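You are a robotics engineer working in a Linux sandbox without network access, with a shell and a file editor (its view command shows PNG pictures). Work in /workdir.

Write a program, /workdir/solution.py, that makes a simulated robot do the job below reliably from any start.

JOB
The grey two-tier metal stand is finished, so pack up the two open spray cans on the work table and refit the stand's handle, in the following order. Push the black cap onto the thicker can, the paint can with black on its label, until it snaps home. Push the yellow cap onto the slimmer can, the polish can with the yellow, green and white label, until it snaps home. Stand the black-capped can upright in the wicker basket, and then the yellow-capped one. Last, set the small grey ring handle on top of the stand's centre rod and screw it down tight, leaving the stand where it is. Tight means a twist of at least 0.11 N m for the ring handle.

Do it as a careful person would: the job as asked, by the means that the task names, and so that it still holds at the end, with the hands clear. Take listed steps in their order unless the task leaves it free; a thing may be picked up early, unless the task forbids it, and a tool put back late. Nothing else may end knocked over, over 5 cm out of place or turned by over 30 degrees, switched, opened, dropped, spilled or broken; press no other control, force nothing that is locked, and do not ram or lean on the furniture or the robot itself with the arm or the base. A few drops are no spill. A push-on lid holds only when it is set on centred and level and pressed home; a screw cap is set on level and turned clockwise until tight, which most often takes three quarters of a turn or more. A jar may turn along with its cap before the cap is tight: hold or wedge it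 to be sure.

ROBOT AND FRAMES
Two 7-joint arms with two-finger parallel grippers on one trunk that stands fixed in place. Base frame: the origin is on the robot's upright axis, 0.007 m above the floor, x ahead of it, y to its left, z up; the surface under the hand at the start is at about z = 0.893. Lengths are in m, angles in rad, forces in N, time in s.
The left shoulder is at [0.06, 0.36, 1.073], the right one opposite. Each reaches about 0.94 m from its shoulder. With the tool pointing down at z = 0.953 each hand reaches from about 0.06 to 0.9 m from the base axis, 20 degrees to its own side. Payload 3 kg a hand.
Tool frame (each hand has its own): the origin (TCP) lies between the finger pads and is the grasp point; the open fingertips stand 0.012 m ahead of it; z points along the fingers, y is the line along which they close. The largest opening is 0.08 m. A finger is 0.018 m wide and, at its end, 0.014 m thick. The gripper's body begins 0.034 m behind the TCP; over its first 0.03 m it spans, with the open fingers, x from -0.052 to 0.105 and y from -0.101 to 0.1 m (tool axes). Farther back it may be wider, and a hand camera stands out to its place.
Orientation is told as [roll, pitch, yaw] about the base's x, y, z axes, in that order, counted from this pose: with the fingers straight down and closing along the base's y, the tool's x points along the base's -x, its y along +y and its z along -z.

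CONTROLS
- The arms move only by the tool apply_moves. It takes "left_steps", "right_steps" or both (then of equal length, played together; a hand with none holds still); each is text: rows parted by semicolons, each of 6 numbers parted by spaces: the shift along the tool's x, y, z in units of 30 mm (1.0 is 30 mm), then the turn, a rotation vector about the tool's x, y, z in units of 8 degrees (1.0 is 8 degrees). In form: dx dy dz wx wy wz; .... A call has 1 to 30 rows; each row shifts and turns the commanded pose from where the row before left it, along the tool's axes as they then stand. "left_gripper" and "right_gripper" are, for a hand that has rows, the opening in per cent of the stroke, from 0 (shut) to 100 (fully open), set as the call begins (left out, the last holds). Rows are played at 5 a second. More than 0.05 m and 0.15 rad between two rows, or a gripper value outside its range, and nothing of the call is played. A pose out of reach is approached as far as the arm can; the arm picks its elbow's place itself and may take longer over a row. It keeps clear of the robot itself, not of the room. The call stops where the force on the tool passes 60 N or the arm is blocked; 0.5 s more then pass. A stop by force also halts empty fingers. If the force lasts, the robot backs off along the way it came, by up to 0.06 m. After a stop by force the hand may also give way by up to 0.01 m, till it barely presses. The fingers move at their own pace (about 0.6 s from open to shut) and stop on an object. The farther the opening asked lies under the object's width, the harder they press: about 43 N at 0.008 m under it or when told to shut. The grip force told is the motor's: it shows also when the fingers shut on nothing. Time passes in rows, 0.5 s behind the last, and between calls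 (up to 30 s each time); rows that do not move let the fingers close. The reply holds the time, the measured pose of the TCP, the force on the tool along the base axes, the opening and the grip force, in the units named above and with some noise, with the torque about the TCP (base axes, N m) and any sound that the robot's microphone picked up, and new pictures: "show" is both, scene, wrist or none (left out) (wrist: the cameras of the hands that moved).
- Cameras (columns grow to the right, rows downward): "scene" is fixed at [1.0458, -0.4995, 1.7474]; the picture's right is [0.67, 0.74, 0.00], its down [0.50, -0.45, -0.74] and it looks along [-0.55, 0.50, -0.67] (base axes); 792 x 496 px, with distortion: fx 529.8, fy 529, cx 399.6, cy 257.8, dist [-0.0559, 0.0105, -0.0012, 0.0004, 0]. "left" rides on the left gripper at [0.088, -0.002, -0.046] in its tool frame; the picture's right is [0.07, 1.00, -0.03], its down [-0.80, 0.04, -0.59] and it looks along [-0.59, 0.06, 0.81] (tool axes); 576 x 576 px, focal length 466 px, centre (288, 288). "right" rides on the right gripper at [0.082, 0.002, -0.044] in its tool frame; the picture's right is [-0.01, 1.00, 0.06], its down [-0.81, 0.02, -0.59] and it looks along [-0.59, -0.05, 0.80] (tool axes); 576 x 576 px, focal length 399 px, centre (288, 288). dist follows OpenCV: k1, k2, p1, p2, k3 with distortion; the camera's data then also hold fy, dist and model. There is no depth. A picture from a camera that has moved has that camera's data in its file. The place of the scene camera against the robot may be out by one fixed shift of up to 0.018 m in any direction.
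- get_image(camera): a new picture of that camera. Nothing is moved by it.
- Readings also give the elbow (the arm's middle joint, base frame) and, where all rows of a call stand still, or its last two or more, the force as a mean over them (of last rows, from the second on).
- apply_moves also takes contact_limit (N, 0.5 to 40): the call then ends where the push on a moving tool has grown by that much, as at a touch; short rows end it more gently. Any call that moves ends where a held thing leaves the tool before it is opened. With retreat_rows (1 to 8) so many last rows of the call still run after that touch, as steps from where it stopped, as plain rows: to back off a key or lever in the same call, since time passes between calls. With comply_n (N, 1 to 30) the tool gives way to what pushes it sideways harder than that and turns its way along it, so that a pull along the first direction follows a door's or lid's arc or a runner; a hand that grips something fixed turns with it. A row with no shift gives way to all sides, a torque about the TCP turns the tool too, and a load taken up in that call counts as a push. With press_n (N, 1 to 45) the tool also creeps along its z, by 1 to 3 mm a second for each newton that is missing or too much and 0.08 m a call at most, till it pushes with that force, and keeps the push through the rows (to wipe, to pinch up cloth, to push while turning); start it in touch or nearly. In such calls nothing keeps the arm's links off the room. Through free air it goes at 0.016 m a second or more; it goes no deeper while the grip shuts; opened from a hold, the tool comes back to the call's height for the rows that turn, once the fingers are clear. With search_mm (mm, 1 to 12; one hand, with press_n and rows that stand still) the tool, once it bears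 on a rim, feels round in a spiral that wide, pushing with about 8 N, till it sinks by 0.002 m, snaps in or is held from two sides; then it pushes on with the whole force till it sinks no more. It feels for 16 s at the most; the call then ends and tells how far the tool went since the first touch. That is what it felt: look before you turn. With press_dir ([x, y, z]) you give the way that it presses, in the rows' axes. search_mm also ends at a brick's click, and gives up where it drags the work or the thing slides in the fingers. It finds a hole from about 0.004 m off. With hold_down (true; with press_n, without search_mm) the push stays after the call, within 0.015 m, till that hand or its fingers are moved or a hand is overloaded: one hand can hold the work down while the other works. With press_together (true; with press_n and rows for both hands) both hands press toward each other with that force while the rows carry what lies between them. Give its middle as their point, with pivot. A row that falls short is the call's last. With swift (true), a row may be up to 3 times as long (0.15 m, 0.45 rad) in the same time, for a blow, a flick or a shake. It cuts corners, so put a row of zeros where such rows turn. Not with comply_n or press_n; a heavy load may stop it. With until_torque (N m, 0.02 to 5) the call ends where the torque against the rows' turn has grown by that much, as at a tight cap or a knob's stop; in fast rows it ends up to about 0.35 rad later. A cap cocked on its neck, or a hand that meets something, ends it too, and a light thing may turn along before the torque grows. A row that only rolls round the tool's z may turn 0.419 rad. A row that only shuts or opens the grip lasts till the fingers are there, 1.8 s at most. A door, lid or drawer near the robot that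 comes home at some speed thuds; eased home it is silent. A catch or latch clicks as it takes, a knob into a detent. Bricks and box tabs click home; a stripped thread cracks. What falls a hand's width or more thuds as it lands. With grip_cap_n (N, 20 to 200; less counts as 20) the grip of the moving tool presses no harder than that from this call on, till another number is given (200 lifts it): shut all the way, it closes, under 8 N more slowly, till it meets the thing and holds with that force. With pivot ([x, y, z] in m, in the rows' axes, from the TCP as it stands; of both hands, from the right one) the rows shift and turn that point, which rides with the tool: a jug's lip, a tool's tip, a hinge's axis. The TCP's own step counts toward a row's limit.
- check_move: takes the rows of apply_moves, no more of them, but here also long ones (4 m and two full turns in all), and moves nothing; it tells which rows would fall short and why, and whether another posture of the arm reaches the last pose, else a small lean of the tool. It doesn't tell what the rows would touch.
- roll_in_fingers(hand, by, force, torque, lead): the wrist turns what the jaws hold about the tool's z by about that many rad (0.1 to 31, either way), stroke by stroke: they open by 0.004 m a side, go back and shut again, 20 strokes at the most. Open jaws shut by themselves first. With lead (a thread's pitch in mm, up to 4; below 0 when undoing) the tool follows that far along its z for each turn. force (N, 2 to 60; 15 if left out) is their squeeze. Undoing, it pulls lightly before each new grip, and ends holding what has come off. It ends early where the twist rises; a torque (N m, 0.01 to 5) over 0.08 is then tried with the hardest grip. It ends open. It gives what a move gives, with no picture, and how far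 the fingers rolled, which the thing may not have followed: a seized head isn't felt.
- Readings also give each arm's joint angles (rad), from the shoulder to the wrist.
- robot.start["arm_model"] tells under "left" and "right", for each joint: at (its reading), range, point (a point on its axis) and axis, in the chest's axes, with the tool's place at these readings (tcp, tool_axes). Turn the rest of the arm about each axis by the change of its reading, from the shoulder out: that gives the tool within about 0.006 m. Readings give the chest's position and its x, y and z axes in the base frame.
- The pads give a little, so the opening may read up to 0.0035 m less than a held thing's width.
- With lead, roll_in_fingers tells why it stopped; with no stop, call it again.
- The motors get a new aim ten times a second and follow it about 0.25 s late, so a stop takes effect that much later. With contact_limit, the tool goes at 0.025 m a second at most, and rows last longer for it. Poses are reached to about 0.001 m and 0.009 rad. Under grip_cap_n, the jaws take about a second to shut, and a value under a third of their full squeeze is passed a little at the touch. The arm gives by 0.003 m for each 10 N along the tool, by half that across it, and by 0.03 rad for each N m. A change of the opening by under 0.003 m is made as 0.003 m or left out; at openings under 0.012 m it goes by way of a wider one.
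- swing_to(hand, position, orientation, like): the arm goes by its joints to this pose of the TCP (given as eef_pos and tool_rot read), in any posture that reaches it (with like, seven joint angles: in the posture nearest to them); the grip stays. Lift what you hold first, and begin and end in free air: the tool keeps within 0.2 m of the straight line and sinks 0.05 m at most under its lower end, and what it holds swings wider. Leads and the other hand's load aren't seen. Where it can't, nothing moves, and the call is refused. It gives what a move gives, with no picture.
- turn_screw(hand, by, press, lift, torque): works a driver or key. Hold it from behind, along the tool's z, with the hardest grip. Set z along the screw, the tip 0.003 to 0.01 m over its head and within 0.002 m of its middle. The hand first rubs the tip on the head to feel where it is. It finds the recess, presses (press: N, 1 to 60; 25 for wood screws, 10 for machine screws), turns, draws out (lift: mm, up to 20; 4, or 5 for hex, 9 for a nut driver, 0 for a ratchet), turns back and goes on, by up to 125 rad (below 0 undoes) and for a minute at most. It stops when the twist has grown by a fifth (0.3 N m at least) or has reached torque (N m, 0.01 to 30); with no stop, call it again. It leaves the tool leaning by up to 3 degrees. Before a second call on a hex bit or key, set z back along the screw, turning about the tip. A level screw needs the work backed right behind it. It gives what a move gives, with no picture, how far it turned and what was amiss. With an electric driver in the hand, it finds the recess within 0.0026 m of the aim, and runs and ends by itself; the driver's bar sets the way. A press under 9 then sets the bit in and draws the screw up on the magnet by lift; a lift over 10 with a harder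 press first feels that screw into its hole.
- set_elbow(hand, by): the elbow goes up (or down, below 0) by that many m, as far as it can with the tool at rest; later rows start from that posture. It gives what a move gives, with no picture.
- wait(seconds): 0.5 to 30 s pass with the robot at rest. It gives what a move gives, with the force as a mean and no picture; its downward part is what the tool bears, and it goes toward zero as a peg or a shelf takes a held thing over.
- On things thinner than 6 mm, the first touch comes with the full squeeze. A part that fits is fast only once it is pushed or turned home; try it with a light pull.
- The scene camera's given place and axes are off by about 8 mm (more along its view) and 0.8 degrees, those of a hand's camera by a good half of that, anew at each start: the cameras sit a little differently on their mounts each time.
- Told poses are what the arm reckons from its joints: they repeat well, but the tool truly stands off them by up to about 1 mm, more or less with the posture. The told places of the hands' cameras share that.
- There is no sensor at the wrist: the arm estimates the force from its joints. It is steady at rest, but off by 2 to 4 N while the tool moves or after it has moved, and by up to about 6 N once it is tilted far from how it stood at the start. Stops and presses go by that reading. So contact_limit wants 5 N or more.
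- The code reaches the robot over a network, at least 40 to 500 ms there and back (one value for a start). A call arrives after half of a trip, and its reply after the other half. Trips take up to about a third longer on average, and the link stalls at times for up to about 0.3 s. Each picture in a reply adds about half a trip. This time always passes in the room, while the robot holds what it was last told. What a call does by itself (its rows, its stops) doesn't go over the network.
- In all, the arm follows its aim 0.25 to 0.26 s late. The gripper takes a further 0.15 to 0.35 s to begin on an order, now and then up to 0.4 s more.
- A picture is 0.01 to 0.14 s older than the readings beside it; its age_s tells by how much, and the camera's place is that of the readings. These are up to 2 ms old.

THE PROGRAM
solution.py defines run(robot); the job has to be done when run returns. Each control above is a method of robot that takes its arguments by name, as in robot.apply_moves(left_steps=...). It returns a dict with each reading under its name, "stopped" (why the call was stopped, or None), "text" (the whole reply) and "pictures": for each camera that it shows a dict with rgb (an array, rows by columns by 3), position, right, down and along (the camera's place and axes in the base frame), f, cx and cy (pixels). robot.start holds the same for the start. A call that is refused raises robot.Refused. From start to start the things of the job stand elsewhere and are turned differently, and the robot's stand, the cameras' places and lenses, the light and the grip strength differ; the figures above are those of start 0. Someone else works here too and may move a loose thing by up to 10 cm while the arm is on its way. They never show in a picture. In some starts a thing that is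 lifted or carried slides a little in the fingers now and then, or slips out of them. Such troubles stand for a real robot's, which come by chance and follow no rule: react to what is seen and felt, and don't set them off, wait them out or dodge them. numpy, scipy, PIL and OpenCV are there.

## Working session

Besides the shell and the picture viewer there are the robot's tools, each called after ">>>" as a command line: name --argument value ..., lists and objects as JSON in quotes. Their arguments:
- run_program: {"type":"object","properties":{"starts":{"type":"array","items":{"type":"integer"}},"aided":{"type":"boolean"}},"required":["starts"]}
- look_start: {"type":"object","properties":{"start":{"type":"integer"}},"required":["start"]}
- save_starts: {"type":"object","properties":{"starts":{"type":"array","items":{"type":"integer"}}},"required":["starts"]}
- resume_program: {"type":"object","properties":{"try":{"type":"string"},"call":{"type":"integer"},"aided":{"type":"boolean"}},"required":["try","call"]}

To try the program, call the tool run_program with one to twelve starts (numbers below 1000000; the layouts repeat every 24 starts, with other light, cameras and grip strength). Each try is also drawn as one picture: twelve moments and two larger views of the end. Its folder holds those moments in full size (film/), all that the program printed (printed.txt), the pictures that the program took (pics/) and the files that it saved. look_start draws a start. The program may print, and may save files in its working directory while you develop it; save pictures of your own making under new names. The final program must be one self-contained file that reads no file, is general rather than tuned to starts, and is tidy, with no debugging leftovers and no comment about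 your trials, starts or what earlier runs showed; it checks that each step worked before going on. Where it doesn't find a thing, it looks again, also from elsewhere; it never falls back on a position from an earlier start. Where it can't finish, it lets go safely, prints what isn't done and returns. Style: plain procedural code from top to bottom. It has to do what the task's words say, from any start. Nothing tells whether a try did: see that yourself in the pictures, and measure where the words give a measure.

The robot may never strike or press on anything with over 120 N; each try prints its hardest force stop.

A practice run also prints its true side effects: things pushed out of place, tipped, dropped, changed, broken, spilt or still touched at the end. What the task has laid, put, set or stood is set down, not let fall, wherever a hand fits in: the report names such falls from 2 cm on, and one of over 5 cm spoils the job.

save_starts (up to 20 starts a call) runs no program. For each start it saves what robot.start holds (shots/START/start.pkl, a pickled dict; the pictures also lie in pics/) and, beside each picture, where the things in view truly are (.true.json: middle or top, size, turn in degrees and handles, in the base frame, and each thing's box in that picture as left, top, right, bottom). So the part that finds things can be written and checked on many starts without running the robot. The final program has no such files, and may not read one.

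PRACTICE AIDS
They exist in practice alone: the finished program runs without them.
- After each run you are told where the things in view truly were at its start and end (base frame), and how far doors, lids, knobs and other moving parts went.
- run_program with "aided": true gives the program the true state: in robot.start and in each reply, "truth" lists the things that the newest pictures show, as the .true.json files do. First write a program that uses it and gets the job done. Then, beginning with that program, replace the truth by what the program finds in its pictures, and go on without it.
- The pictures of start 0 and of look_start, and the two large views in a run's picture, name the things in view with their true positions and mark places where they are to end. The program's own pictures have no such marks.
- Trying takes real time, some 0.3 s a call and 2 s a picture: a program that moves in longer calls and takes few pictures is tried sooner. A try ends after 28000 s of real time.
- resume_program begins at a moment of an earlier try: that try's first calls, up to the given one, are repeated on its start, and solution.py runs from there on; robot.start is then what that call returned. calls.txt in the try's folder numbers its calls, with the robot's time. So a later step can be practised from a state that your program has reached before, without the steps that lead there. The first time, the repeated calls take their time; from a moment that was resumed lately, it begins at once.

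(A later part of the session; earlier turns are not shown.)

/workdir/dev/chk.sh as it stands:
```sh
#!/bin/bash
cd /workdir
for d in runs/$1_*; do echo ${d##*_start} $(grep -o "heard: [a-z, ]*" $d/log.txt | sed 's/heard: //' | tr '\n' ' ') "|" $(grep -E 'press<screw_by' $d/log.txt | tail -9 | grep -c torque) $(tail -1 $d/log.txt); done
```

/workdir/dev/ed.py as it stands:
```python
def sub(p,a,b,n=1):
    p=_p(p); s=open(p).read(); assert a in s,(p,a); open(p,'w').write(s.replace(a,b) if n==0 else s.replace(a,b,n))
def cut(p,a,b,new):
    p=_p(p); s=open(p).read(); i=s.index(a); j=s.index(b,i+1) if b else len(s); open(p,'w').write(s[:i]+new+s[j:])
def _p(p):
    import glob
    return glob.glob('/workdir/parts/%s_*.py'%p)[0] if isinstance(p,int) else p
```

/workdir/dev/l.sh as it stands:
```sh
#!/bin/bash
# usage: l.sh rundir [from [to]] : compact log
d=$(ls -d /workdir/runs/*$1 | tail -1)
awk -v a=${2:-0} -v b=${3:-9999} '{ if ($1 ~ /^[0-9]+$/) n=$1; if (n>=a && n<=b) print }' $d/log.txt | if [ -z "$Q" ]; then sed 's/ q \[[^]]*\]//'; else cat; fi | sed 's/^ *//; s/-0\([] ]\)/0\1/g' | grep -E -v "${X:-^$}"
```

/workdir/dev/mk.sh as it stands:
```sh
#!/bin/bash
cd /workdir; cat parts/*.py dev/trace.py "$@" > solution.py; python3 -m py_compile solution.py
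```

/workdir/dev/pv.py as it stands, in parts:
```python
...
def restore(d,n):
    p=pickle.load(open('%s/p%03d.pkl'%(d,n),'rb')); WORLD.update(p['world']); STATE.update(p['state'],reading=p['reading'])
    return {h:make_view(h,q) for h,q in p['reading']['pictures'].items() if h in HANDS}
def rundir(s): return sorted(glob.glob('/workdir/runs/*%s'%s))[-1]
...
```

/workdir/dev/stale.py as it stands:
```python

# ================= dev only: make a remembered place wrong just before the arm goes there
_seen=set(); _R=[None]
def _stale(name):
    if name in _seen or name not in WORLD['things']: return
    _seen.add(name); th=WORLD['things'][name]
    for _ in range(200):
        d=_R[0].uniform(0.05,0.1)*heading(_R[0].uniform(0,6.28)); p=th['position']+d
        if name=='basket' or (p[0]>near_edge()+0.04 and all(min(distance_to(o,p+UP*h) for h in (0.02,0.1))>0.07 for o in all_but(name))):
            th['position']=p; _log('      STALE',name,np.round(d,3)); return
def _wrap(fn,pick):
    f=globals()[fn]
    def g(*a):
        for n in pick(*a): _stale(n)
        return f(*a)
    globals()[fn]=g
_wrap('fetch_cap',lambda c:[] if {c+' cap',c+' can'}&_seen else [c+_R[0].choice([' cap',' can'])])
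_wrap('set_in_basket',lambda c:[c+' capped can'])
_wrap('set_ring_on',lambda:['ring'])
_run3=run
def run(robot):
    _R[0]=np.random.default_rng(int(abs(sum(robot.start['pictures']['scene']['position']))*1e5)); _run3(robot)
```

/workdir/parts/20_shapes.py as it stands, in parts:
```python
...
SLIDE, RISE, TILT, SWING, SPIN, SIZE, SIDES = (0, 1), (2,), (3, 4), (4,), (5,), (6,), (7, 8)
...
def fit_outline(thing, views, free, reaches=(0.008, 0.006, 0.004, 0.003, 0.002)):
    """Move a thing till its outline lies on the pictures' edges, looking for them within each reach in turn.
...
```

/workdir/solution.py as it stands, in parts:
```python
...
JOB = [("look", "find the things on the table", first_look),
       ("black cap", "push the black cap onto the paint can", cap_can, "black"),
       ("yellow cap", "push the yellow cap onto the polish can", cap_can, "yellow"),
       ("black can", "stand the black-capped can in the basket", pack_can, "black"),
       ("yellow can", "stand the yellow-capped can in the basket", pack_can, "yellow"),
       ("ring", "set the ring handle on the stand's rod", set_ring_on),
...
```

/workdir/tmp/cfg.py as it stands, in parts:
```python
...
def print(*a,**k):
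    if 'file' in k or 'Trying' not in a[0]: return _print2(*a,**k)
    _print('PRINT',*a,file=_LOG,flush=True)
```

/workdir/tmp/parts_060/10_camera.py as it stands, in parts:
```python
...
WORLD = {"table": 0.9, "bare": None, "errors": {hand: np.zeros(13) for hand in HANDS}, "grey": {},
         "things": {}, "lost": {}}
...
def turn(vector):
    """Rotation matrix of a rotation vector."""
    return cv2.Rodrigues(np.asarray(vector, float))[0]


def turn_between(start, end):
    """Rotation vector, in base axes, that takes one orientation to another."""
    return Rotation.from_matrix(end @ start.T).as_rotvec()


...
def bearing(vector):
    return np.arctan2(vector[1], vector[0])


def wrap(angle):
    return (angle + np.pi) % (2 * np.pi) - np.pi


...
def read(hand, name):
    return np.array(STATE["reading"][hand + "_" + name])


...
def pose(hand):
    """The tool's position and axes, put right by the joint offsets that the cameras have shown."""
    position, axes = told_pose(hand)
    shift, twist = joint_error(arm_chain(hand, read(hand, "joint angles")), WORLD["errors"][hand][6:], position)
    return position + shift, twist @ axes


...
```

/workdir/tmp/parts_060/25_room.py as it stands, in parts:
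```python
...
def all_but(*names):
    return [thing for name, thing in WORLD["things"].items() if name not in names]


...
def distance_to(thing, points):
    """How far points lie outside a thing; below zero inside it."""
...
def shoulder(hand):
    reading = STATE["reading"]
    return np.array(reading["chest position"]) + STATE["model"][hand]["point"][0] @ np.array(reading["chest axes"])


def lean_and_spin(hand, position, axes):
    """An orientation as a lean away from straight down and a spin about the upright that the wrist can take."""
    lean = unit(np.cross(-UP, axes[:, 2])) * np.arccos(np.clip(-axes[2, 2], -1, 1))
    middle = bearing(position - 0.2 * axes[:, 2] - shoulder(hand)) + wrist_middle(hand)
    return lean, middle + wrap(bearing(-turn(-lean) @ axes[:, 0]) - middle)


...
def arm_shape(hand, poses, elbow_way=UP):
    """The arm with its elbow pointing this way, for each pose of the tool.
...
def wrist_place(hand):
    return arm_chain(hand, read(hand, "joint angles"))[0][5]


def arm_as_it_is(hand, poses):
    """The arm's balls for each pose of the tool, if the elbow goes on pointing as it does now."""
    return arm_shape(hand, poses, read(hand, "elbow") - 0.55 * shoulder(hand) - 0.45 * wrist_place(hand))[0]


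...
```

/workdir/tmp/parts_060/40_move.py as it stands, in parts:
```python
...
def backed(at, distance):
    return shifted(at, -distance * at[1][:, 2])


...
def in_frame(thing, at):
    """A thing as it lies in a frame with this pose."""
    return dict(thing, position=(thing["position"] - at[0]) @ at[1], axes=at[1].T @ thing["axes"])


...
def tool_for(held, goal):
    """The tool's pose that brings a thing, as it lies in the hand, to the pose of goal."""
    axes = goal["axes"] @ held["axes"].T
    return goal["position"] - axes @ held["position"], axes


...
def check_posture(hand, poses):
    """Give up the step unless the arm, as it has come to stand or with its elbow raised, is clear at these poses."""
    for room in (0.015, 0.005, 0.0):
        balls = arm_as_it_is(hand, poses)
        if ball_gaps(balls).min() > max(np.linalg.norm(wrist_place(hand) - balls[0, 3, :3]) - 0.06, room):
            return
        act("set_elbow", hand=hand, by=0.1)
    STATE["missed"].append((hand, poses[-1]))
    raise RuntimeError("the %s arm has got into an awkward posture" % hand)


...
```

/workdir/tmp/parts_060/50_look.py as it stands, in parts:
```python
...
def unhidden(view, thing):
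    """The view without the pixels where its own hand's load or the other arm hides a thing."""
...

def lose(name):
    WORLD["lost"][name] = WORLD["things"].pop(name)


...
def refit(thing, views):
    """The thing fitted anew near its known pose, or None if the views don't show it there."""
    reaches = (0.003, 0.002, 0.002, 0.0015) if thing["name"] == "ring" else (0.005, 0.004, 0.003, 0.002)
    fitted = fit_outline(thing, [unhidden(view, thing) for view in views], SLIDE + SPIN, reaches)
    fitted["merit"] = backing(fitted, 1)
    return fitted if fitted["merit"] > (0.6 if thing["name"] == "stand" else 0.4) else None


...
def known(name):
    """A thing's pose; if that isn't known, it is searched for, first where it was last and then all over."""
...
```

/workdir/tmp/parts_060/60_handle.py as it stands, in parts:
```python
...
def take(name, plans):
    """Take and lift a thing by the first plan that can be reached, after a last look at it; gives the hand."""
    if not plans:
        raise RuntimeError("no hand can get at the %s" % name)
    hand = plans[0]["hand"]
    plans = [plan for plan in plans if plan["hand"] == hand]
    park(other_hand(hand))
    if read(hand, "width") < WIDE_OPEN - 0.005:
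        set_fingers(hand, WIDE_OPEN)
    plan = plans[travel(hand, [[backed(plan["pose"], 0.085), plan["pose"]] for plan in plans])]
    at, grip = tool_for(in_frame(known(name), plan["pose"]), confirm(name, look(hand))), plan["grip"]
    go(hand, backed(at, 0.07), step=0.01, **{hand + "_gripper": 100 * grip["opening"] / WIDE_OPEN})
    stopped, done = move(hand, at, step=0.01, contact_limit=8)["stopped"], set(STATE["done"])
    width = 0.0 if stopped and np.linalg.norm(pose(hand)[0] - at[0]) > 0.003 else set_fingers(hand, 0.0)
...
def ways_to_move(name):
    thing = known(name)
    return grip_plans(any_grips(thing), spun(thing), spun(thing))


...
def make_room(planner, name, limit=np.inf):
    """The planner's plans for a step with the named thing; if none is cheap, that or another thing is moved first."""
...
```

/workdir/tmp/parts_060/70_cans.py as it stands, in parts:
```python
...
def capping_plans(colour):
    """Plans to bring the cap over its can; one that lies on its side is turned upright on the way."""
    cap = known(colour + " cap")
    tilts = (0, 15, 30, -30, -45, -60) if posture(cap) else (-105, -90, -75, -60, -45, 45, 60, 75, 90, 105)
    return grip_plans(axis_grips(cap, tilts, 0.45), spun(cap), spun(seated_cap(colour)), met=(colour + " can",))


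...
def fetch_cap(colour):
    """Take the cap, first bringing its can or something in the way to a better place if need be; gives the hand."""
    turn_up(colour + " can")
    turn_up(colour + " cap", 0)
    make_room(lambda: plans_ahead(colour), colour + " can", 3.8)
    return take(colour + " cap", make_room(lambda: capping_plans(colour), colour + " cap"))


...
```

```bash
cd /workdir/dev; cat > t_lean.py <<'E'
from t_pack import *
from pv import restore,rundir
restore(rundir('061_start223'),216); h='right'
print('elbow',read(h,'elbow'),'wrist',wrist_place(h).round(3),'table',WORLD['table'])
can=known('yellow capped can')
B=arm_as_it_is(h,[pose(h),backed(pose(h),-0.015),backed(pose(h),-0.085)])
for th in all_but():
    g=distance_to(th,B[...,:3])-B[...,3]; print(th['name'],th['position'].round(3),g.min(axis=1).round(3),g.argmin(axis=1))
up=np.linspace(shoulder(h),read(h,'elbow'),8)
print('upper arm axis to black can',distance_to(known('black capped can'),up).round(3))
print(B[0].round(3))
E
python t_lean.py
```

```text
elbow [ 0.366 -0.318  1.181] wrist [ 0.734 -0.183  1.162] table 0.899191971132097
basket [ 0.54  -0.306  0.9  ] [0.068 0.074 0.071] [0 3 3]
stand [0.578 0.265 0.899] [0.299 0.284 0.215] [5 5 5]
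tin [0.796 0.171 0.899] [0.273 0.261 0.21 ] [2 2 2]
ring [0.416 0.117 0.905] [0.404 0.398 0.333] [1 3 3]
yellow capped can [0.646 0.089 0.899] [0.202 0.187 0.118] [2 2 4]
black capped can [ 0.446 -0.283  0.906] [0.024 0.029 0.041] [0 0 0]
upper arm axis to black can [0.355 0.312 0.268 0.225 0.183 0.144 0.11  0.088]
[[ 0.38  -0.36   1.157  0.058]
 [ 0.351 -0.276  1.205  0.058]
 [ 0.767 -0.163  1.152  0.058]
 [ 0.734 -0.183  1.162  0.058]
 [ 0.735 -0.163  1.203  0.058]
 [ 0.736 -0.145  1.242  0.058]
 [ 0.675 -0.179  1.249  0.058]
 [ 0.613 -0.218  1.247  0.058]
 [ 0.559 -0.264  1.218  0.058]
 [ 0.506 -0.294  1.222  0.058]
 [ 0.454 -0.319  1.236  0.058]]
```

```bash
cd /workdir/dev && cat packall.sh; ( time ./packall.sh ) > ../tmp/pack_before.txt 2>&1; cat > e_.py <<'E'
from ed import *
sub(25,'''    return lean, middle + wrap(bearing(-turn(-lean) @ axes[:, 0]) - middle)
''','''    spin = bearing(-turn(-lean) @ axes[:, 0])
    if lean @ lean > 0.25 and abs(wrap(spin - middle)) > 2.0:
        middle += arm_shape(hand, [(position, axes)])[1][2][0]
    return lean, middle + wrap(spin - middle)
''')
sub(40,'for room in (0.015, 0.005, 0.0):','for room in (0.04, 0.015, 0.005, 0.0):')
E
python e_.py; python t_stuck.py | tail -n +6 | cut -c1-200; tail -5 ../tmp/pack_before.txt | cut -c1-200
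```

```text
#!/bin/bash
cd /workdir/dev; (python3 t_pack.py "range(12)" > ../tmp/a.txt &  python3 t_pack.py "range(36,48)" > ../tmp/b.txt; wait); cat ../tmp/a.txt ../tmp/b.txt | sed 's/->\[[^]]*\] //g; s/| hub.*meet/| meet/; s/ \+/ /g; s/.cap:. c[0-9.]* t[-0-9]* //g'
left [0.3592 0.4003 1.4193]
as was route [[0.54, -0.23, 1.22], [0.91, -0.18, 1.06], [0.91, -0.18, 1.06]] 0.0s spin [np.float64(1.24), np.float64(-2.44)]
as was route [[0.54, -0.23, 1.22], [0.91, -0.18, 1.05], [0.91, -0.18, 1.05]] 0.0s spin [np.float64(1.24), np.float64(-2.44)]
risen route [[0.54, -0.23, 1.34], [0.91, -0.18, 1.06], [0.91, -0.18, 1.06]] 0.0s spin [np.float64(1.24), np.float64(-2.44)]
risen route [[0.54, -0.23, 1.34], [0.91, -0.18, 1.05], [0.91, -0.18, 1.05]] 0.0s spin [np.float64(1.24), np.float64(-2.44)]
parked route [[0.34, -0.41, 1.4], [0.91, -0.18, 1.06], [0.91, -0.18, 1.06]] 0.0s spin [np.float64(0.0), np.float64(-2.44)]
parked route [[0.34, -0.41, 1.4], [0.91, -0.18, 1.05], [0.91, -0.18, 1.05]] 0.0s spin [np.float64(0.0), np.float64(-2.44)]
47 | bcan:r c3.4 t-82 tw1.5>1.7 b1.4>1.1 | ycan:r c2.1 t-70 tw1.2>0.9 b1.5>1.9 | meet61 [ 0.55 -0.05 0.2 ] 3.7s

real	3m23.948s
user	4m56.055s
sys	0m16.041s
```

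```bash
cd /workdir/dev && ( time ./packall.sh ) > ../tmp/pack_after.txt 2>&1; diff <(sed -E 's/ [0-9.]+s$//' ../tmp/pack_before.txt | sort) <(sed -E 's/ [0-9.]+s$//' ../tmp/pack_after.txt | sort) | cut -c1-300; wc -l ../tmp/pack_after.txt
python - <<'E'
p='/workdir/dev/stale.py'; s=open(p).read()
s=s.replace("_run3=run\n","JOB[5]=JOB[5][:2]+(set_ring_on,)\n_run3=run\n"); open(p,'w').write(s)
E
cd ..; dev/mk.sh dev/stale.py; grep -n "JOB\[5\]" solution.py
```

```text
4c4
<  2 bcan:r c3.0 t45 tw0.8>0.9 b0.8>0.9 ycan:r c1.8 t30 tw0.0>0.6 b0.8>0.9 | bcan:r c4.1 t-82 tw2.0>1.0 b1.0>1.9 | ycan:r c3.8 t-72 tw2.1>2.2 b0.6>0.6 | meet59 [ 0.55 -0.05 0.2 ]
---
>  2 bcan:r c3.0 t45 tw0.8>0.9 b0.8>0.9 ycan:r c1.8 t30 tw0.0>0.6 b0.8>0.9 | bcan:r c3.3 t-82 tw2.2>1.0 b0.8>1.9 | ycan:r c2.9 t-72 tw2.1>1.9 b0.6>0.8 | meet59 [ 0.55 -0.05 0.2 ]
15c15
< 37 bcan:l c3.3 t45 tw0.7>0.9 b0.9>0.9 | bcan:r c3.5 t-84 tw1.3>1.6 b1.7>1.1 | ycan:r c2.7 t-70 tw1.4>0.8 b1.2>1.9 | meet58 [ 0.55 -0.1 0.2 ]
---
> 37 | bcan:r c3.9 t-84 tw1.8>1.6 b0.7>1.1 | ycan:r c2.7 t-70 tw1.4>0.8 b1.2>1.9 | meet58 [ 0.55 -0.1 0.2 ]
26,28c26,28
< real	3m23.948s
< sys	0m16.041s
< user	4m56.055s
---
> real	3m39.964s
> sys	0m15.975s
> user	5m20.742s
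28 ../tmp/pack_after.txt
2381:JOB[5]=JOB[5][:2]+(set_ring_on,)
```

>>> run_program --starts '[210,223,218,205]' --aided true

```text
start 210: the program ran to its end; ended at 953 s after 408 calls; force stops 0; side effects: none; picture: runs/062_start210/film.png
truly, at the start (base frame, m): spray can middle [0.616, -0.03, 0.981], turned 170.0 degrees; furniture polish can middle [0.896, -0.128, 0.994], turned 82.0 degrees; wicker basket top [0.603, -0.574, 0.921], turned 95.0 degrees; two-tier stand middle [0.591, 0.302, 1.045], turned 98.0 degrees
truly, at the end (base frame, m): spray can middle [0.641, -0.494, 0.999], turned 80.0 degrees; furniture polish can middle [0.588, -0.603, 1.023], turned 87.0 degrees; wicker basket top [0.603, -0.574, 0.921], turned 95.0 degrees; two-tier stand middle [0.599, 0.303, 1.045], turned 100.0 degrees; ring handle middle [0.599, 0.303, 1.231], turned -37.0 degrees; lid middle [0.591, -0.595, 1.116], turned -159.0 degrees; lid middle [0.644, -0.486, 1.079], turned -5.0 degrees
Trying again, since the black cap is not where it should be.
Trying again, since the yellow can is not where it should be.
Trying again, since the black capped can is not where it should be.
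Trying again, since the yellow capped can is not where it should be.
Trying again, since the ring is not where it should be.

start 223: the program ran to its end; ended at 884 s after 366 calls; force stops 0; side effects: none; picture: runs/062_start223/film.png
truly, at the start (base frame, m): spray can middle [0.874, -0.1, 0.99], turned 86.0 degrees; furniture polish can middle [0.647, 0.089, 0.996], turned -38.0 degrees; wicker basket top [0.539, -0.306, 0.907], turned -175.0 degrees; two-tier stand middle [0.578, 0.265, 1.049], turned -84.0 degrees
truly, at the end (base frame, m): spray can middle [0.472, -0.282, 0.998], turned 145.0 degrees; furniture polish can middle [0.569, -0.269, 1.004], turned -28.0 degrees; wicker basket top [0.539, -0.306, 0.907], turned -175.0 degrees; two-tier stand middle [0.581, 0.264, 1.049], turned -87.0 degrees; ring handle middle [0.581, 0.264, 1.235], turned -42.0 degrees; lid middle [0.472, -0.282, 1.083], turned 161.0 degrees; lid middle [0.569, -0.269, 1.096], turned 106.0 degrees
Trying again, since the black cap is not where it should be.
Trying again, since the yellow cap is not where it should be.
Trying again, since the black capped can is not where it should be.
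Trying again, since the yellow capped can is not where it should be.
Trying again, since the ring is not where it should be.

start 218: the program ran to its end; ended at 62 s after 11 calls; force stops 0; side effects: none; picture: runs/062_start218/film.png
truly, at the start (base frame, m): spray can middle [0.906, -0.229, 1.0], turned -53.0 degrees; furniture polish can middle [0.891, -0.093, 1.006], turned 41.0 degrees; wicker basket top [0.647, -0.576, 0.936], turned 56.0 degrees; two-tier stand middle [0.648, 0.356, 1.057], turned 100.0 degrees
truly, at the end (base frame, m): spray can middle [0.906, -0.229, 1.0], turned -53.0 degrees; furniture polish can middle [0.891, -0.093, 1.006], turned 41.0 degrees; wicker basket top [0.647, -0.576, 0.936], turned 56.0 degrees; two-tier stand middle [0.648, 0.356, 1.057], turned 100.0 degrees
Trying again, since no hand can get at the black cap.
Trying again, since no hand can get at the black cap.
Trying again, since no hand can get at the black cap.
Trying again, since no hand can get at the black cap.
Trying again, since no hand can get at the black cap.
Trying again, since no hand can get at the black cap.
Trying again, since no hand can get at the black cap.
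Trying again, since no hand can get at the black cap.
Trying again, since no hand can get at the black cap.
Trying again, since no hand can get at the black cap.
Trying again, since no hand can get at the black cap.
Trying again, since no hand can get at the black cap.
Trying again, since no hand can get at the black cap.
Trying again, since no hand can get at the black cap.
Trying again, since no hand can get at the black cap.
Trying again, since no hand can get at the black cap.
Not done: push the black cap onto the paint can.
Not done: push the yellow cap onto the polish can.
Not done: stand the black-capped can in the basket.
Not done: stand the yellow-capped can in the basket.
Not done: set the ring handle on the stand's rod.
Not done: screw the ring handle down tight.

start 205: the program ran to its end; ended at 898 s after 366 calls; force stops 0; side effects: none; picture: runs/062_start205/film.png
truly, at the start (base frame, m): spray can middle [0.896, 0.044, 0.992], turned -4.0 degrees; furniture polish can middle [0.71, 0.105, 0.992], turned -115.0 degrees; wicker basket top [0.647, -0.562, 0.922], turned 77.0 degrees; two-tier stand middle [0.632, 0.359, 1.045], turned -2.0 degrees
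truly, at the end (base frame, m): spray can middle [0.708, -0.502, 1.01], turned -16.0 degrees; furniture polish can middle [0.634, -0.572, 1.021], turned -125.0 degrees; wicker basket top [0.647, -0.562, 0.922], turned 77.0 degrees; two-tier stand middle [0.636, 0.361, 1.045], turned -2.0 degrees; ring handle middle [0.636, 0.361, 1.231], turned -39.0 degrees; lid middle [0.64, -0.565, 1.111], turned 45.0 degrees
Trying again, since the black cap is not where it should be.
Trying again, since the yellow can is not where it should be.
Trying again, since the black capped can is not where it should be.
Trying again, since the yellow capped can is not where it should be.
Trying again, since the ring is not where it should be.
```

```bash
cd /workdir; dev/l.sh 062_start218 | grep -E "STALE|remember|take" | awk '!s[$0]++' | head -14 | cut -c1-140; grep -c leant runs/062_*/log.txt; dev/chk.sh 062; dev/l.sh 062_start205 | grep -E "^take" | cut -c1-120
cd dev; cat > t_stuck2.py <<'E'
from t_pack import *
from pv import restore,rundir
import re
dd=rundir('062_start218'); P=sorted(glob.glob(rundir('060_start218')+'/p0*.pkl')); restore(rundir('060_start218'),int(P[6][-7:-4]))
sh=np.array(re.search(r'STALE (\w+ \w+) \[(.*)\]',open(dd+'/log.txt').read())[2].split(),float); n=re.search(r'STALE (\w+ \w+)',open(dd+'/log.txt').read())[1]
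TH=WORLD['things']; p0=TH[n]['position'].copy()
for k in (0,0.5,0.75,1):
    TH[n]['position']=p0+k*sh
    print(n,TH[n]['position'].round(3),'from shoulder %.3f'%np.linalg.norm((TH[n]['position']-shoulder('right'))[:2]),'move',len(ways_to_move(n)),'capping',len(capping_plans('black')))
E
python t_stuck2.py
```

```text
remember: basket [656 -581 928] m0.87 s1.001 err[8.7 -4.2 0.4] tilt 7.2/6 
remember: stand [649 356 906] m0.78 s1.000 err[1.0 0.3 -0.5] tilt 0.0/0 
remember: tin [886 156 906] m0.78 s1.010  
remember: yellow can [891 -93 906] m0.80 s1.006 err[0.0 0.1 0.1] tilt 0.0/0 
remember: black can [907 -228 906] m0.76 s1.043 err[1.4 0.7 -0.2] tilt 0.0/0 
remember: yellow cap [554 3 906] m0.94 s1.006  
remember: black cap [563 -109 906] m0.88 s1.043  
remember: ring [559 176 912] m0.83 s1.000  
STALE black can [0.081 0.034 0.   ]
take black cap
runs/062_start205/log.txt:0
runs/062_start210/log.txt:0
runs/062_start218/log.txt:0
runs/062_start223/log.txt:1
205 snap snap | 5 cpu 209
210 snap snap | 5 cpu 184
218 | 0 cpu 347
223 snap snap | 5 cpu 195
take black cap l c1.7 t-45 l c1.7 t-45
take black cap l c1.5 t-45 l c1.5 t-45
take yellow cap l c0.3 t0 l c0.3 t-0
take black capped can r c4.3 t-84 r c4.3 t-84
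take black capped can r c4.0 t-84 r c4.0 t-84
take yellow capped can r c2.5 t-70 r c2.5 t-70
take yellow capped can r c2.6 t-70 r c2.6 t-70
take ring r c0.5 t0
take ring r c0.1 t0
black can [ 0.907 -0.228  0.907] from shoulder 0.857 move 18 capping 12
black can [ 0.948 -0.211  0.907] from shoulder 0.900 move 13 capping 6
black can [ 0.968 -0.203  0.907] from shoulder 0.921 move 6 capping 3
black can [ 0.988 -0.194  0.907] from shoulder 0.943 move 0 capping 0
```

```bash
cd /workdir; grep -n -B9 -A4 leant runs/062_start223/log.txt | cut -c1-230; ls runs/062_start223/*.pkl | xargs -n1 basename | tr '\n' ' ' | sed 's/.pkl//g'
```

```text
212-      remember: basket [539 -306 901] m1.00 s1.000 err[0.3 0.0 2.3] tilt 0.4/0 
213-      remember: black capped can [473 -281 907] m0.87 s1.013 err[0.8 0.8 -0.5] tilt 0.2/0 
214-      take yellow capped can r c1.8 t-70 r c1.8 t-70
215-212 t540 raise_elbow<travel<take r [467 -258 1300] [-6 7 -28] F [-1 0 -1] Tz0.00 w80.0 q [-1 -3 3 18 1 18 7] right hand out of reach, approached as far as the arm can: row 1
216-214 t546 go<go_by_stages<travel r [675 -101 1144] [5 60 -47] F [-2 -2 -2] Tz-0.04 w80.0 q [-2 7 5 11 6 18 12]
217-215 t548 go<go_by_stages<travel r [696 19 1069] [-0 70 -54] F [-3 -2 -2] Tz-0.35 w80.0 q [0 10 5 8 7 17 13]
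218-216 t549 check_posture<travel<take r [696 19 1068] [-1 70 -54] F [-3 -1 -2] Tz-0.27 w80.0 q [0 10 5 8 7 17 13] right hand out of reach, approached as far as the arm can: row 1
219-217 t550 look<take<take r [696 19 1068] [-0 70 -54] F [-3 -1 -2] Tz-0.27 w80.0 q [0 10 5 8 7 17 13]
220-      remember: yellow capped can [647 88 900] m0.80 s0.978 err[0.5 0.4 0.7] tilt 0.2/0 
221:218 t551 go<take<take r [692 33 1064] [1 70 -49] F [-3 -0 -1] Tz-0.24 w80.0 q [1 12 5 6 7 18 13] the right forearm leant on something, up to 4 N
222-219 t554 take<take<set_in_basket r [650 84 1040] [1 70 -50] F [-1 -2 -2] Tz-0.19 w80.0 q [1 10 5 10 7 16 12]
223-220 t557 set_fingers<take<take r [651 84 1040] [0 70 -51] F [-2 -1 0] Tz-0.21 w55.9 q [1 10 5 10 7 16 12]
224-221 t558 go<take<take r [647 81 1053] [-0 70 -50] F [-2 -1 -6] Tz-0.22 w55.9 q [1 10 5 10 7 16 12]
225-223 t564 go<go_by_stages<travel r [572 -272 1149] [0 70 -40] F [-2 -1 -3] Tz-0.11 w55.9 q [-5 5 5 14 6 22 9]
p001 p002 p003 p004 p005 p006 p013 p018 p022 p025 p029 p038 p046 p061 p065 p069 p072 p075 p084 p092 p106 p109 p112 p115 p121 p125 p128 p131 p134 p137 p140 p143 p149 p159 p171 p174 p177 p180 p184 p190 p193 p196 p201 p204 p207 p211 p217 p227 p239 p242 p245 p248 p252 p259 p262 p265 p270 p283 p285 p292 p298 p306 p308 p310 
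```

```bash
cd /workdir/dev && cat > e_.py <<'E'
from ed import *
sub(60,'''    if not plans:
        raise RuntimeError("no hand can get at the %s" % name)
''','''    if not plans:
        lose(name)
        raise RuntimeError("no hand can get at the %s" % name)
''')
sub(70,'''    return take(colour + " cap", make_room(lambda: capping_plans(colour), colour + " cap"))
''','''    plans = make_room(lambda: capping_plans(colour), colour + " cap")
    if not plans:
        lose(colour + " can")
    return take(colour + " cap", plans)
''')
sub(50,'''def lose(name):
''','''def lose(name):
    """Stop trusting a thing's pose, so that it is looked for when it is next needed."""
''')
E
python e_.py; python lint.py; grep -n "take(" ../parts/*.py | cut -c1-150
```

```text
unused run
../parts/60_handle.py:130:def take(name, plans):
../parts/60_handle.py:316:        set_down(take(moves[0]["grip"]["name"], moves), moves[0]["places"])
../parts/60_handle.py:340:        set_down(take(name, plans), plans[0]["places"])
../parts/70_cans.py:38:    return take(colour + " cap", plans)
../parts/70_cans.py:150:    take(name, make_room(lambda: packing_plans(known(name)), name, 4.8))
../parts/80_ring.py:45:    set_down(take("ring", wire_plans(ring, places)), places)
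../parts/80_ring.py:158:        take("ring", hub_plans(known("ring")))
```

```bash
cd /workdir/dev && cat > t_spin.py <<'E'
from pv import *
for run,n in (('061_start223',216),('062_start223',217)):
    V=list(restore(rundir(run),n).values()); c=known('yellow capped can'); f=refit(c,V); h='right'
    at=backed(pose(h),-0.085); new=tool_for(in_frame(c,at),f)
    print(run,'refit turned it by %.1f deg'%np.degrees(turn_between(c['axes'],f['axes'])[2]))
    for tag,a in (('planned',at),('after refit',new)):
        P=[backed(a,0.07)]; B=arm_as_it_is(h,P)
        print('   ',tag,'spare reach %.3f'%arm_shape(h,P)[2][0],'elbow z %.3f'%B[0,:2,2].mean(),'gap to black can %.3f'%(distance_to(known('black capped can'),B[...,:3])-B[...,3]).min(),'to basket %.3f'%(distance_to(known('basket'),B[...,:3])-B[...,3]).min())
E
python t_spin.py; cat > e_.py <<'E'
from ed import *
sub(50,'''    """The thing fitted anew near its known pose, or None if the views don't show it there."""
''','''    """The thing fitted anew near its known pose, or None if the views don't show it there.

    A round thing that stands on an end keeps its turn, which its outline can't tell.
    """
''')
sub(50,'''    fitted = fit_outline(thing, [unhidden(view, thing) for view in views], SLIDE + SPIN, reaches)
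''','''    free = SLIDE if thing["name"] != "ring" and abs(thing["axes"][2, 2]) > 0.97 else SLIDE + SPIN
    fitted = fit_outline(thing, [unhidden(view, thing) for view in views], free, reaches)
''')
E
python e_.py; echo AFTER; python t_spin.py; cd ..; dev/mk.sh dev/stale.py
```

```text
061_start223 refit turned it by 3.0 deg
    planned spare reach 0.018 elbow z 1.188 gap to black can 0.029 to basket 0.074
    after refit spare reach 0.005 elbow z 1.159 gap to black can -0.001 to basket 0.047
062_start223 refit turned it by 3.2 deg
    planned spare reach 0.014 elbow z 1.181 gap to black can 0.037 to basket 0.070
    after refit spare reach -0.000 elbow z 1.137 gap to black can 0.006 to basket 0.027
AFTER
061_start223 refit turned it by 0.0 deg
    planned spare reach 0.018 elbow z 1.188 gap to black can 0.029 to basket 0.074
    after refit spare reach 0.018 elbow z 1.188 gap to black can 0.029 to basket 0.074
062_start223 refit turned it by 0.0 deg
    planned spare reach 0.014 elbow z 1.181 gap to black can 0.037 to basket 0.070
    after refit spare reach 0.013 elbow z 1.180 gap to black can 0.037 to basket 0.069
```

>>> run_program --starts '[218,223]' --aided true

```text
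start 218: the program ran to its end; ended at 1021 s after 419 calls; force stops 0; side effects: none; picture: runs/063_start218/film.png
truly, at the start (base frame, m): spray can middle [0.906, -0.229, 1.0], turned -53.0 degrees; furniture polish can middle [0.891, -0.093, 1.006], turned 41.0 degrees; wicker basket top [0.647, -0.576, 0.936], turned 56.0 degrees; two-tier stand middle [0.648, 0.356, 1.057], turned 100.0 degrees
truly, at the end (base frame, m): spray can middle [0.772, -0.493, 1.013], turned -46.0 degrees; furniture polish can middle [0.693, -0.554, 1.031], turned 64.0 degrees; wicker basket top [0.647, -0.576, 0.936], turned 56.0 degrees; two-tier stand middle [0.65, 0.356, 1.057], turned 98.0 degrees; ring handle middle [0.65, 0.356, 1.242], turned -41.0 degrees
Trying again, since no hand can get at the black cap.
Trying again, since the yellow cap is not where it should be.
Trying again, since the black capped can is not where it should be.
Trying again, since the yellow capped can is not where it should be.
Trying again, since the ring is not where it should be.

start 223: the program ran to its end; ended at 882 s after 370 calls; force stops 0; side effects: none; picture: runs/063_start223/film.png
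truly, at the start (base frame, m): spray can middle [0.874, -0.1, 0.99], turned 86.0 degrees; furniture polish can middle [0.647, 0.089, 0.996], turned -38.0 degrees; wicker basket top [0.539, -0.306, 0.907], turned -175.0 degrees; two-tier stand middle [0.578, 0.265, 1.049], turned -84.0 degrees
truly, at the end (base frame, m): spray can middle [0.472, -0.283, 0.998], turned 151.0 degrees; furniture polish can middle [0.569, -0.268, 1.004], turned -16.0 degrees; wicker basket top [0.539, -0.306, 0.907], turned -175.0 degrees; two-tier stand middle [0.582, 0.266, 1.049], turned -83.0 degrees; ring handle middle [0.582, 0.266, 1.235], turned -38.0 degrees; lid middle [0.472, -0.283, 1.083], turned 172.0 degrees; lid middle [0.569, -0.268, 1.096], turned 118.0 degrees
Trying again, since the black cap is not where it should be.
Trying again, since the yellow cap is not where it should be.
Trying again, since the black capped can is not where it should be.
Trying again, since the yellow capped can is not where it should be.
Trying again, since the ring is not where it should be.
```

```bash
cd /workdir && grep -c leant runs/063_*/log.txt; dev/chk.sh 063; dev/mk.sh; grep -c STALE solution.py; awk 'length>120{print FILENAME":"FNR}' parts/*.py; rm -rf tmp/parts_064; cp -r parts tmp/parts_064
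```

```text
runs/063_start218/log.txt:0
runs/063_start223/log.txt:0
218 snap snap | 5 cpu 192
223 snap snap | 5 cpu 139
0
```

>>> run_program --starts '[224,225,226,227,228,229,230,231,232,233,234,242]'

```text
start 224: the program ran to its end; ended at 650 s after 282 calls; force stops 0; side effects: none; picture: runs/064_start224/film.png
truly, at the start (base frame, m): spray can middle [0.748, -0.087, 0.989], turned 13.0 degrees; furniture polish can middle [0.86, 0.019, 1.005], turned -81.0 degrees; wicker basket top [0.68, -0.477, 0.933], turned 103.0 degrees; two-tier stand middle [0.557, 0.446, 1.055], turned 10.0 degrees
truly, at the end (base frame, m): spray can middle [0.686, -0.395, 1.009], turned -79.0 degrees; furniture polish can middle [0.67, -0.507, 1.036], turned -78.0 degrees; wicker basket top [0.68, -0.477, 0.933], turned 103.0 degrees; two-tier stand middle [0.555, 0.447, 1.055], turned 5.0 degrees; ring handle middle [0.555, 0.447, 1.24], turned -37.0 degrees; lid middle [0.672, -0.498, 1.129], turned 40.0 degrees

start 225: the program ran to its end; ended at 849 s after 375 calls; force stops 0; side effects: none; picture: runs/064_start225/film.png
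truly, at the start (base frame, m): spray can middle [0.719, -0.046, 0.987], turned -61.0 degrees; furniture polish can middle [0.877, -0.024, 0.992], turned 141.0 degrees; wicker basket top [0.704, -0.486, 0.925], turned 72.0 degrees; two-tier stand middle [0.468, 0.389, 1.047], turned -176.0 degrees; wicker basket middle [0.709, -0.482, 0.983], turned 72.0 degrees; lid middle [0.496, 0.114, 0.923], turned 67.0 degrees; ring handle middle [0.47, 0.218, 0.903], turned 126.0 degrees
truly, at the end (base frame, m): spray can middle [0.768, -0.432, 1.006], turned -73.0 degrees; furniture polish can middle [0.641, -0.559, 1.029], turned 45.0 degrees; wicker basket top [0.705, -0.486, 0.925], turned 73.0 degrees; two-tier stand middle [0.476, 0.395, 1.047], turned -168.0 degrees; ring handle middle [0.476, 0.395, 1.233], turned -21.0 degrees; lid middle [0.647, -0.553, 1.118], turned 39.0 degrees

start 226: the program ran to its end; ended at 564 s after 231 calls; force stops 0; side effects: spray paint/cap on the floor; picture: runs/064_start226/film.png
truly, at the start (base frame, m): spray can middle [0.961, -0.259, 1.004], turned 100.0 degrees; furniture polish can middle [0.936, -0.027, 1.015], turned 84.0 degrees; wicker basket top [0.679, -0.319, 0.917], turned -174.0 degrees; two-tier stand middle [0.699, 0.31, 1.06], turned -168.0 degrees
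truly, at the end (base frame, m): spray can middle [0.5, 0.0, 1.004], turned 88.0 degrees; furniture polish can middle [0.936, -0.027, 1.015], turned 84.0 degrees; wicker basket top [0.679, -0.319, 0.917], turned -174.0 degrees; two-tier stand middle [0.699, 0.31, 1.06], turned -168.0 degrees
Trying again, since the black cap slipped out of the fingers.
Trying again, since the black cap slipped out of the fingers.
Trying again, since the black cap lies another way round.
Trying again, since the black cap slipped out of the fingers.
Giving up, since the black cap was not found.
Not done: push the black cap onto the paint can.
Not done: push the yellow cap onto the polish can.
Not done: stand the black-capped can in the basket.
Not done: stand the yellow-capped can in the basket.
Not done: set the ring handle on the stand's rod.
Not done: screw the ring handle down tight.

start 227: the program ran to its end; ended at 862 s after 381 calls; force stops 0; side effects: none; picture: runs/064_start227/film.png
truly, at the start (base frame, m): spray can middle [0.688, -0.026, 0.988], turned -14.0 degrees; furniture polish can middle [0.93, 0.052, 1.002], turned -57.0 degrees; wicker basket top [0.713, -0.489, 0.929], turned 76.0 degrees; two-tier stand middle [0.651, 0.439, 1.052], turned 101.0 degrees; lid middle [0.561, 0.152, 0.929], turned 100.0 degrees; ring handle middle [0.542, 0.234, 0.908], turned 90.0 degrees
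truly, at the end (base frame, m): spray can middle [0.774, -0.43, 1.007], turned -89.0 degrees; furniture polish can middle [0.692, -0.511, 1.032], turned 137.0 degrees; wicker basket top [0.713, -0.488, 0.929], turned 76.0 degrees; two-tier stand middle [0.648, 0.442, 1.052], turned 92.0 degrees; ring handle middle [0.648, 0.442, 1.238], turned -46.0 degrees
Trying again, since the ring slipped out of the fingers.
Trying again, since the ring slipped out of the fingers.
Trying again, since the ring slipped out of the fingers.

start 228: the program ran to its end; ended at 1090 s after 368 calls; force stops 0; side effects: polish aerosol tipped; picture: runs/064_start228/film.png
truly, at the start (base frame, m): spray can middle [0.881, -0.223, 0.976], turned 12.0 degrees; furniture polish can middle [0.687, 0.069, 0.989], turned 179.0 degrees; wicker basket top [0.58, -0.586, 0.916], turned 73.0 degrees; two-tier stand middle [0.687, 0.245, 1.041], turned -9.0 degrees; lid middle [0.475, 0.039, 0.917], turned 97.0 degrees; lid middle [0.519, -0.158, 0.915], turned 50.0 degrees; ring handle middle [0.5, 0.151, 0.897], turned 31.0 degrees
truly, at the end (base frame, m): spray can middle [0.643, -0.529, 0.993], turned -30.0 degrees; furniture polish can middle [0.673, -0.399, 0.92], turned -102.0 degrees; wicker basket top [0.579, -0.587, 0.916], turned 73.0 degrees; two-tier stand middle [0.687, 0.245, 1.041], turned -9.0 degrees
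Trying again, since the black cap slipped out of the fingers.
Trying again, since the black cap slipped out of the fingers.
Trying again, since the black cap is not where it should be.
Trying again, since the yellow capped can slipped out of the fingers.
Trying again, since no hand can get at the yellow capped can.
Trying again, since no hand can get at the yellow capped can.
Trying again, since no hand can get at the yellow capped can.
Trying again, since no hand can get at the yellow capped can.
Trying again, since no hand can get at the yellow capped can.
Trying again, since no hand can get at the yellow capped can.
Trying again, since no hand can get at the yellow capped can.
Trying again, since no hand can get at the yellow capped can.
Trying again, since no hand can get at the yellow capped can.
Trying again, since no hand can get at the yellow capped can.
Trying again, since no hand can get at the yellow capped can.
Trying again, since no hand can get at the yellow capped can.
Trying again, since no hand can get at the yellow capped can.
Trying again, since no hand can get at the yellow capped can.
Trying again, since no hand can get at the yellow capped can.
Not done: stand the yellow-capped can in the basket.
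Not done: set the ring handle on the stand's rod.
Not done: screw the ring handle down tight.

start 229: the program ran to its end; ended at 637 s after 280 calls; force stops 0; side effects: none; picture: runs/064_start229/film.png
truly, at the start (base frame, m): spray can middle [0.896, 0.044, 0.992], turned -4.0 degrees; furniture polish can middle [0.71, 0.105, 0.992], turned -115.0 degrees; wicker basket top [0.647, -0.561, 0.922], turned 76.0 degrees; two-tier stand middle [0.632, 0.359, 1.045], turned -2.0 degrees; lid middle [0.565, 0.103, 0.921], turned 59.0 degrees; ring handle middle [0.492, 0.182, 0.901], turned 142.0 degrees
truly, at the end (base frame, m): spray can middle [0.713, -0.477, 1.008], turned -16.0 degrees; furniture polish can middle [0.626, -0.579, 1.022], turned -124.0 degrees; wicker basket top [0.647, -0.561, 0.923], turned 76.0 degrees; two-tier stand middle [0.632, 0.36, 1.045], turned -3.0 degrees; ring handle middle [0.632, 0.36, 1.231], turned -39.0 degrees; lid middle [0.631, -0.57, 1.113], turned 50.0 degrees
Trying again, since the ring slipped out of the fingers.

start 230: the program ran to its end; ended at 991 s after 399 calls; force stops 0; side effects: none; picture: runs/064_start230/film.png
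truly, at the start (base frame, m): spray can middle [0.972, -0.248, 0.986], turned -48.0 degrees; furniture polish can middle [0.809, 0.014, 0.997], turned 105.0 degrees; wicker basket top [0.617, -0.653, 0.924], turned 86.0 degrees; two-tier stand middle [0.643, 0.297, 1.047], turned -5.0 degrees
truly, at the end (base frame, m): spray can middle [0.666, -0.589, 1.005], turned -28.0 degrees; furniture polish can middle [0.58, -0.672, 1.028], turned 113.0 degrees; wicker basket top [0.617, -0.653, 0.924], turned 86.0 degrees; two-tier stand middle [0.643, 0.296, 1.047], turned -15.0 degrees; ring handle middle [0.643, 0.296, 1.232], turned -52.0 degrees; lid middle [0.585, -0.664, 1.123], turned 1.0 degrees
Trying again, since the yellow cap has come loose.
Trying again, since the ring slipped out of the fingers.
Trying again, since the ring slipped out of the fingers.

start 231: the program ran to its end; ended at 742 s after 276 calls; force stops 0; side effects: none; picture: runs/064_start231/film.png
truly, at the start (base frame, m): spray can middle [0.596, -0.018, 0.98], turned 128.0 degrees; furniture polish can middle [0.835, 0.024, 0.996], turned -20.0 degrees; wicker basket top [0.548, -0.359, 0.901], turned 179.0 degrees; two-tier stand middle [0.532, 0.328, 1.042], turned 90.0 degrees; ring handle middle [0.48, 0.159, 0.898], turned 75.0 degrees; lid middle [0.519, 0.056, 0.92], turned 52.0 degrees
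truly, at the end (base frame, m): spray can middle [0.485, -0.326, 0.989], turned 122.0 degrees; furniture polish can middle [0.583, -0.325, 1.005], turned 34.0 degrees; wicker basket top [0.548, -0.359, 0.901], turned 179.0 degrees; two-tier stand middle [0.533, 0.328, 1.042], turned 90.0 degrees; ring handle middle [0.533, 0.328, 1.227], turned -34.0 degrees; lid middle [0.485, -0.326, 1.072], turned 26.0 degrees; lid middle [0.583, -0.325, 1.103], turned 116.0 degrees

start 232: the program ran to its end; ended at 662 s after 295 calls; force stops 0; side effects: none; picture: runs/064_start232/film.png
truly, at the start (base frame, m): spray can middle [0.865, -0.4, 0.989], turned 24.0 degrees; furniture polish can middle [0.89, -0.173, 0.998], turned -63.0 degrees; wicker basket top [0.6, -0.398, 0.91], turned 173.0 degrees; two-tier stand middle [0.628, 0.316, 1.052], turned 9.0 degrees
truly, at the end (base frame, m): spray can middle [0.535, -0.427, 0.998], turned -65.0 degrees; furniture polish can middle [0.627, -0.44, 1.006], turned -150.0 degrees; two-tier stand middle [0.629, 0.315, 1.052], turned 10.0 degrees; ring handle middle [0.629, 0.315, 1.237], turned -40.0 degrees; lid middle [0.535, -0.427, 1.08], turned 38.0 degrees; lid middle [0.627, -0.44, 1.097], turned 116.0 degrees

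start 233: the program ran to its end; ended at 724 s after 322 calls; force stops 0; side effects: none; picture: runs/064_start233/film.png
truly, at the start (base frame, m): spray can middle [0.778, -0.07, 0.99], turned 27.0 degrees; furniture polish can middle [0.876, -0.051, 0.989], turned -123.0 degrees; wicker basket top [0.604, -0.358, 0.903], turned 177.0 degrees; two-tier stand middle [0.529, 0.373, 1.045], turned -179.0 degrees
truly, at the end (base frame, m): spray can middle [0.512, -0.369, 0.998], turned -131.0 degrees; furniture polish can middle [0.636, -0.397, 0.997], turned -136.0 degrees; two-tier stand middle [0.528, 0.374, 1.045], turned -178.0 degrees; ring handle middle [0.528, 0.374, 1.231], turned -32.0 degrees; lid middle [0.512, -0.369, 1.087], turned 20.0 degrees; lid middle [0.636, -0.397, 1.085], turned -23.0 degrees
Trying again, since the black can slipped out of the fingers.

start 234: the program ran to its end; ended at 680 s after 279 calls; force stops 0; side effects: none; picture: runs/064_start234/film.png
truly, at the start (base frame, m): spray can middle [0.616, -0.03, 0.981], turned 170.0 degrees; furniture polish can middle [0.896, -0.128, 0.994], turned 82.0 degrees; wicker basket top [0.603, -0.574, 0.921], turned 95.0 degrees; two-tier stand middle [0.591, 0.302, 1.045], turned 98.0 degrees
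truly, at the end (base frame, m): spray can middle [0.639, -0.495, 0.999], turned 89.0 degrees; furniture polish can middle [0.59, -0.603, 1.023], turned 116.0 degrees; wicker basket top [0.603, -0.574, 0.921], turned 95.0 degrees; two-tier stand middle [0.59, 0.302, 1.045], turned 98.0 degrees; ring handle middle [0.59, 0.302, 1.231], turned -39.0 degrees; lid middle [0.593, -0.595, 1.116], turned -138.0 degrees; lid middle [0.642, -0.488, 1.079], turned 4.0 degrees

start 242: the program ran to its end; ended at 764 s after 302 calls; force stops 0; side effects: none; picture: runs/064_start242/film.png
truly, at the start (base frame, m): spray can middle [0.906, -0.229, 1.0], turned -53.0 degrees; furniture polish can middle [0.891, -0.093, 1.006], turned 41.0 degrees; wicker basket top [0.649, -0.575, 0.936], turned 55.0 degrees; two-tier stand middle [0.648, 0.356, 1.057], turned 100.0 degrees
truly, at the end (base frame, m): spray can middle [0.744, -0.516, 1.018], turned -49.0 degrees; furniture polish can middle [0.619, -0.586, 1.039], turned 119.0 degrees; wicker basket top [0.649, -0.575, 0.936], turned 55.0 degrees; two-tier stand middle [0.653, 0.355, 1.057], turned 94.0 degrees; ring handle middle [0.653, 0.355, 1.242], turned -45.0 degrees; lid middle [0.628, -0.58, 1.133], turned 66.0 degrees
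```

```bash
cd /workdir; dev/chk.sh 064; grep -c leant runs/064_*/log.txt | grep -v ":0"; dev/l.sh 064_start226 | grep -E -B2 "left the tool" | cut -c1-150; dev/l.sh 064_start226 | grep -E "^take|remember: black cap|PRINT" | cut -c1-90 | uniq | head -32
```

```text
224 snap snap | 5 cpu 133
225 snap snap | 5 cpu 119
226 thud thud | 0 cpu 150
227 snap snap thud thud | 5 cpu 140
228 thud thud snap snap thud, thud | 0 cpu 468
229 snap snap | 5 cpu 126
230 snap snap pop snap thud | 5 cpu 148
231 snap snap | 5 cpu 113
232 snap snap | 5 cpu 138
233 snap snap | 5 cpu 144
234 snap snap | 5 cpu 138
242 snap snap | 5 cpu 179
34 t130 set_fingers<take<take r [602 -100 946] [0 30 30] F [-2 0 0] Tz0.23 w69.4
35 t131 go<take<take r [601 -101 960] [0 30 30] F [-1 0 0] Tz0.07 w69.4
37 t136 go<go_by_stages<travel r [596 -106 1070] [0 30 32] F [-1 0 1] Tz0.15 w19.4 STOP 5 (right hand): the held thing left the tool
--
55 t172 set_fingers<take<take r [605 -101 946] [0 30 30] F [-1 0 1] Tz0.15 w68.7
56 t173 go<take<take r [602 -104 960] [0 30 30] F [-2 -1 -1] Tz0.05 w68.7
58 t178 go<go_by_stages<travel r [571 -79 1097] [0 30 34] F [-2 0 0] Tz0.21 w0.0 heard: thud STOP 7 (right hand): the held thing left the tool
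--
105 t284 set_fingers<take<take r [584 -109 947] [23 28 51] F [-4 -1 0] Tz0.06 w67.7
106 t286 go<take<take r [581 -112 960] [23 28 52] F [-5 -1 0] Tz0.01 w67.7
108 t291 go<go_by_stages<travel r [589 -95 1078] [23 28 52] F [-3 -2 2] Tz-0.07 w0.0 STOP 5 (right hand): the held thing left the tool
remember: black cap [604 -102 910] m0.95 s1.048  
take black can r c3.2 t-45 r c3.3 t-60
take black cap r c0.6 t-30 r c0.8 t-30
remember: black cap [604 -101 910] m1.00 s1.048  
PRINT Trying again, since the black cap slipped out of the fingers.
remember: black cap [606 -104 910] m0.94 s1.048  
take black cap r c0.7 t-30 r c0.8 t-30
remember: black cap [606 -103 910] m1.00 s1.048  
PRINT Trying again, since the black cap slipped out of the fingers.
remember: black cap [722 -61 964] m0.98 s1.048  
take black cap l c3.0 t20 l c3.0 t20
remember: black cap [723 -60 964] m1.00 s1.048  
remember: black cap [599 -103 962] m-1.00 s1.048  
remember: black cap [598 -102 944] m-1.00 s1.048  
remember: black cap [556 -135 944] m0.55 s1.048  
PRINT Trying again, since the black cap lies another way round.
take black cap r c1.3 t-36 r c1.5 t-31
remember: black cap [553 -135 944] m0.42 s1.048  
PRINT Trying again, since the black cap slipped out of the fingers.
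PRINT Giving up, since the black cap was not found.
PRINT Not done: push the black cap onto the paint can.
PRINT Not done: push the yellow cap onto the polish can.
PRINT Not done: stand the black-capped can in the basket.
PRINT Not done: stand the yellow-capped can in the basket.
PRINT Not done: set the ring handle on the stand's rod.
PRINT Not done: screw the ring handle down tight.
```

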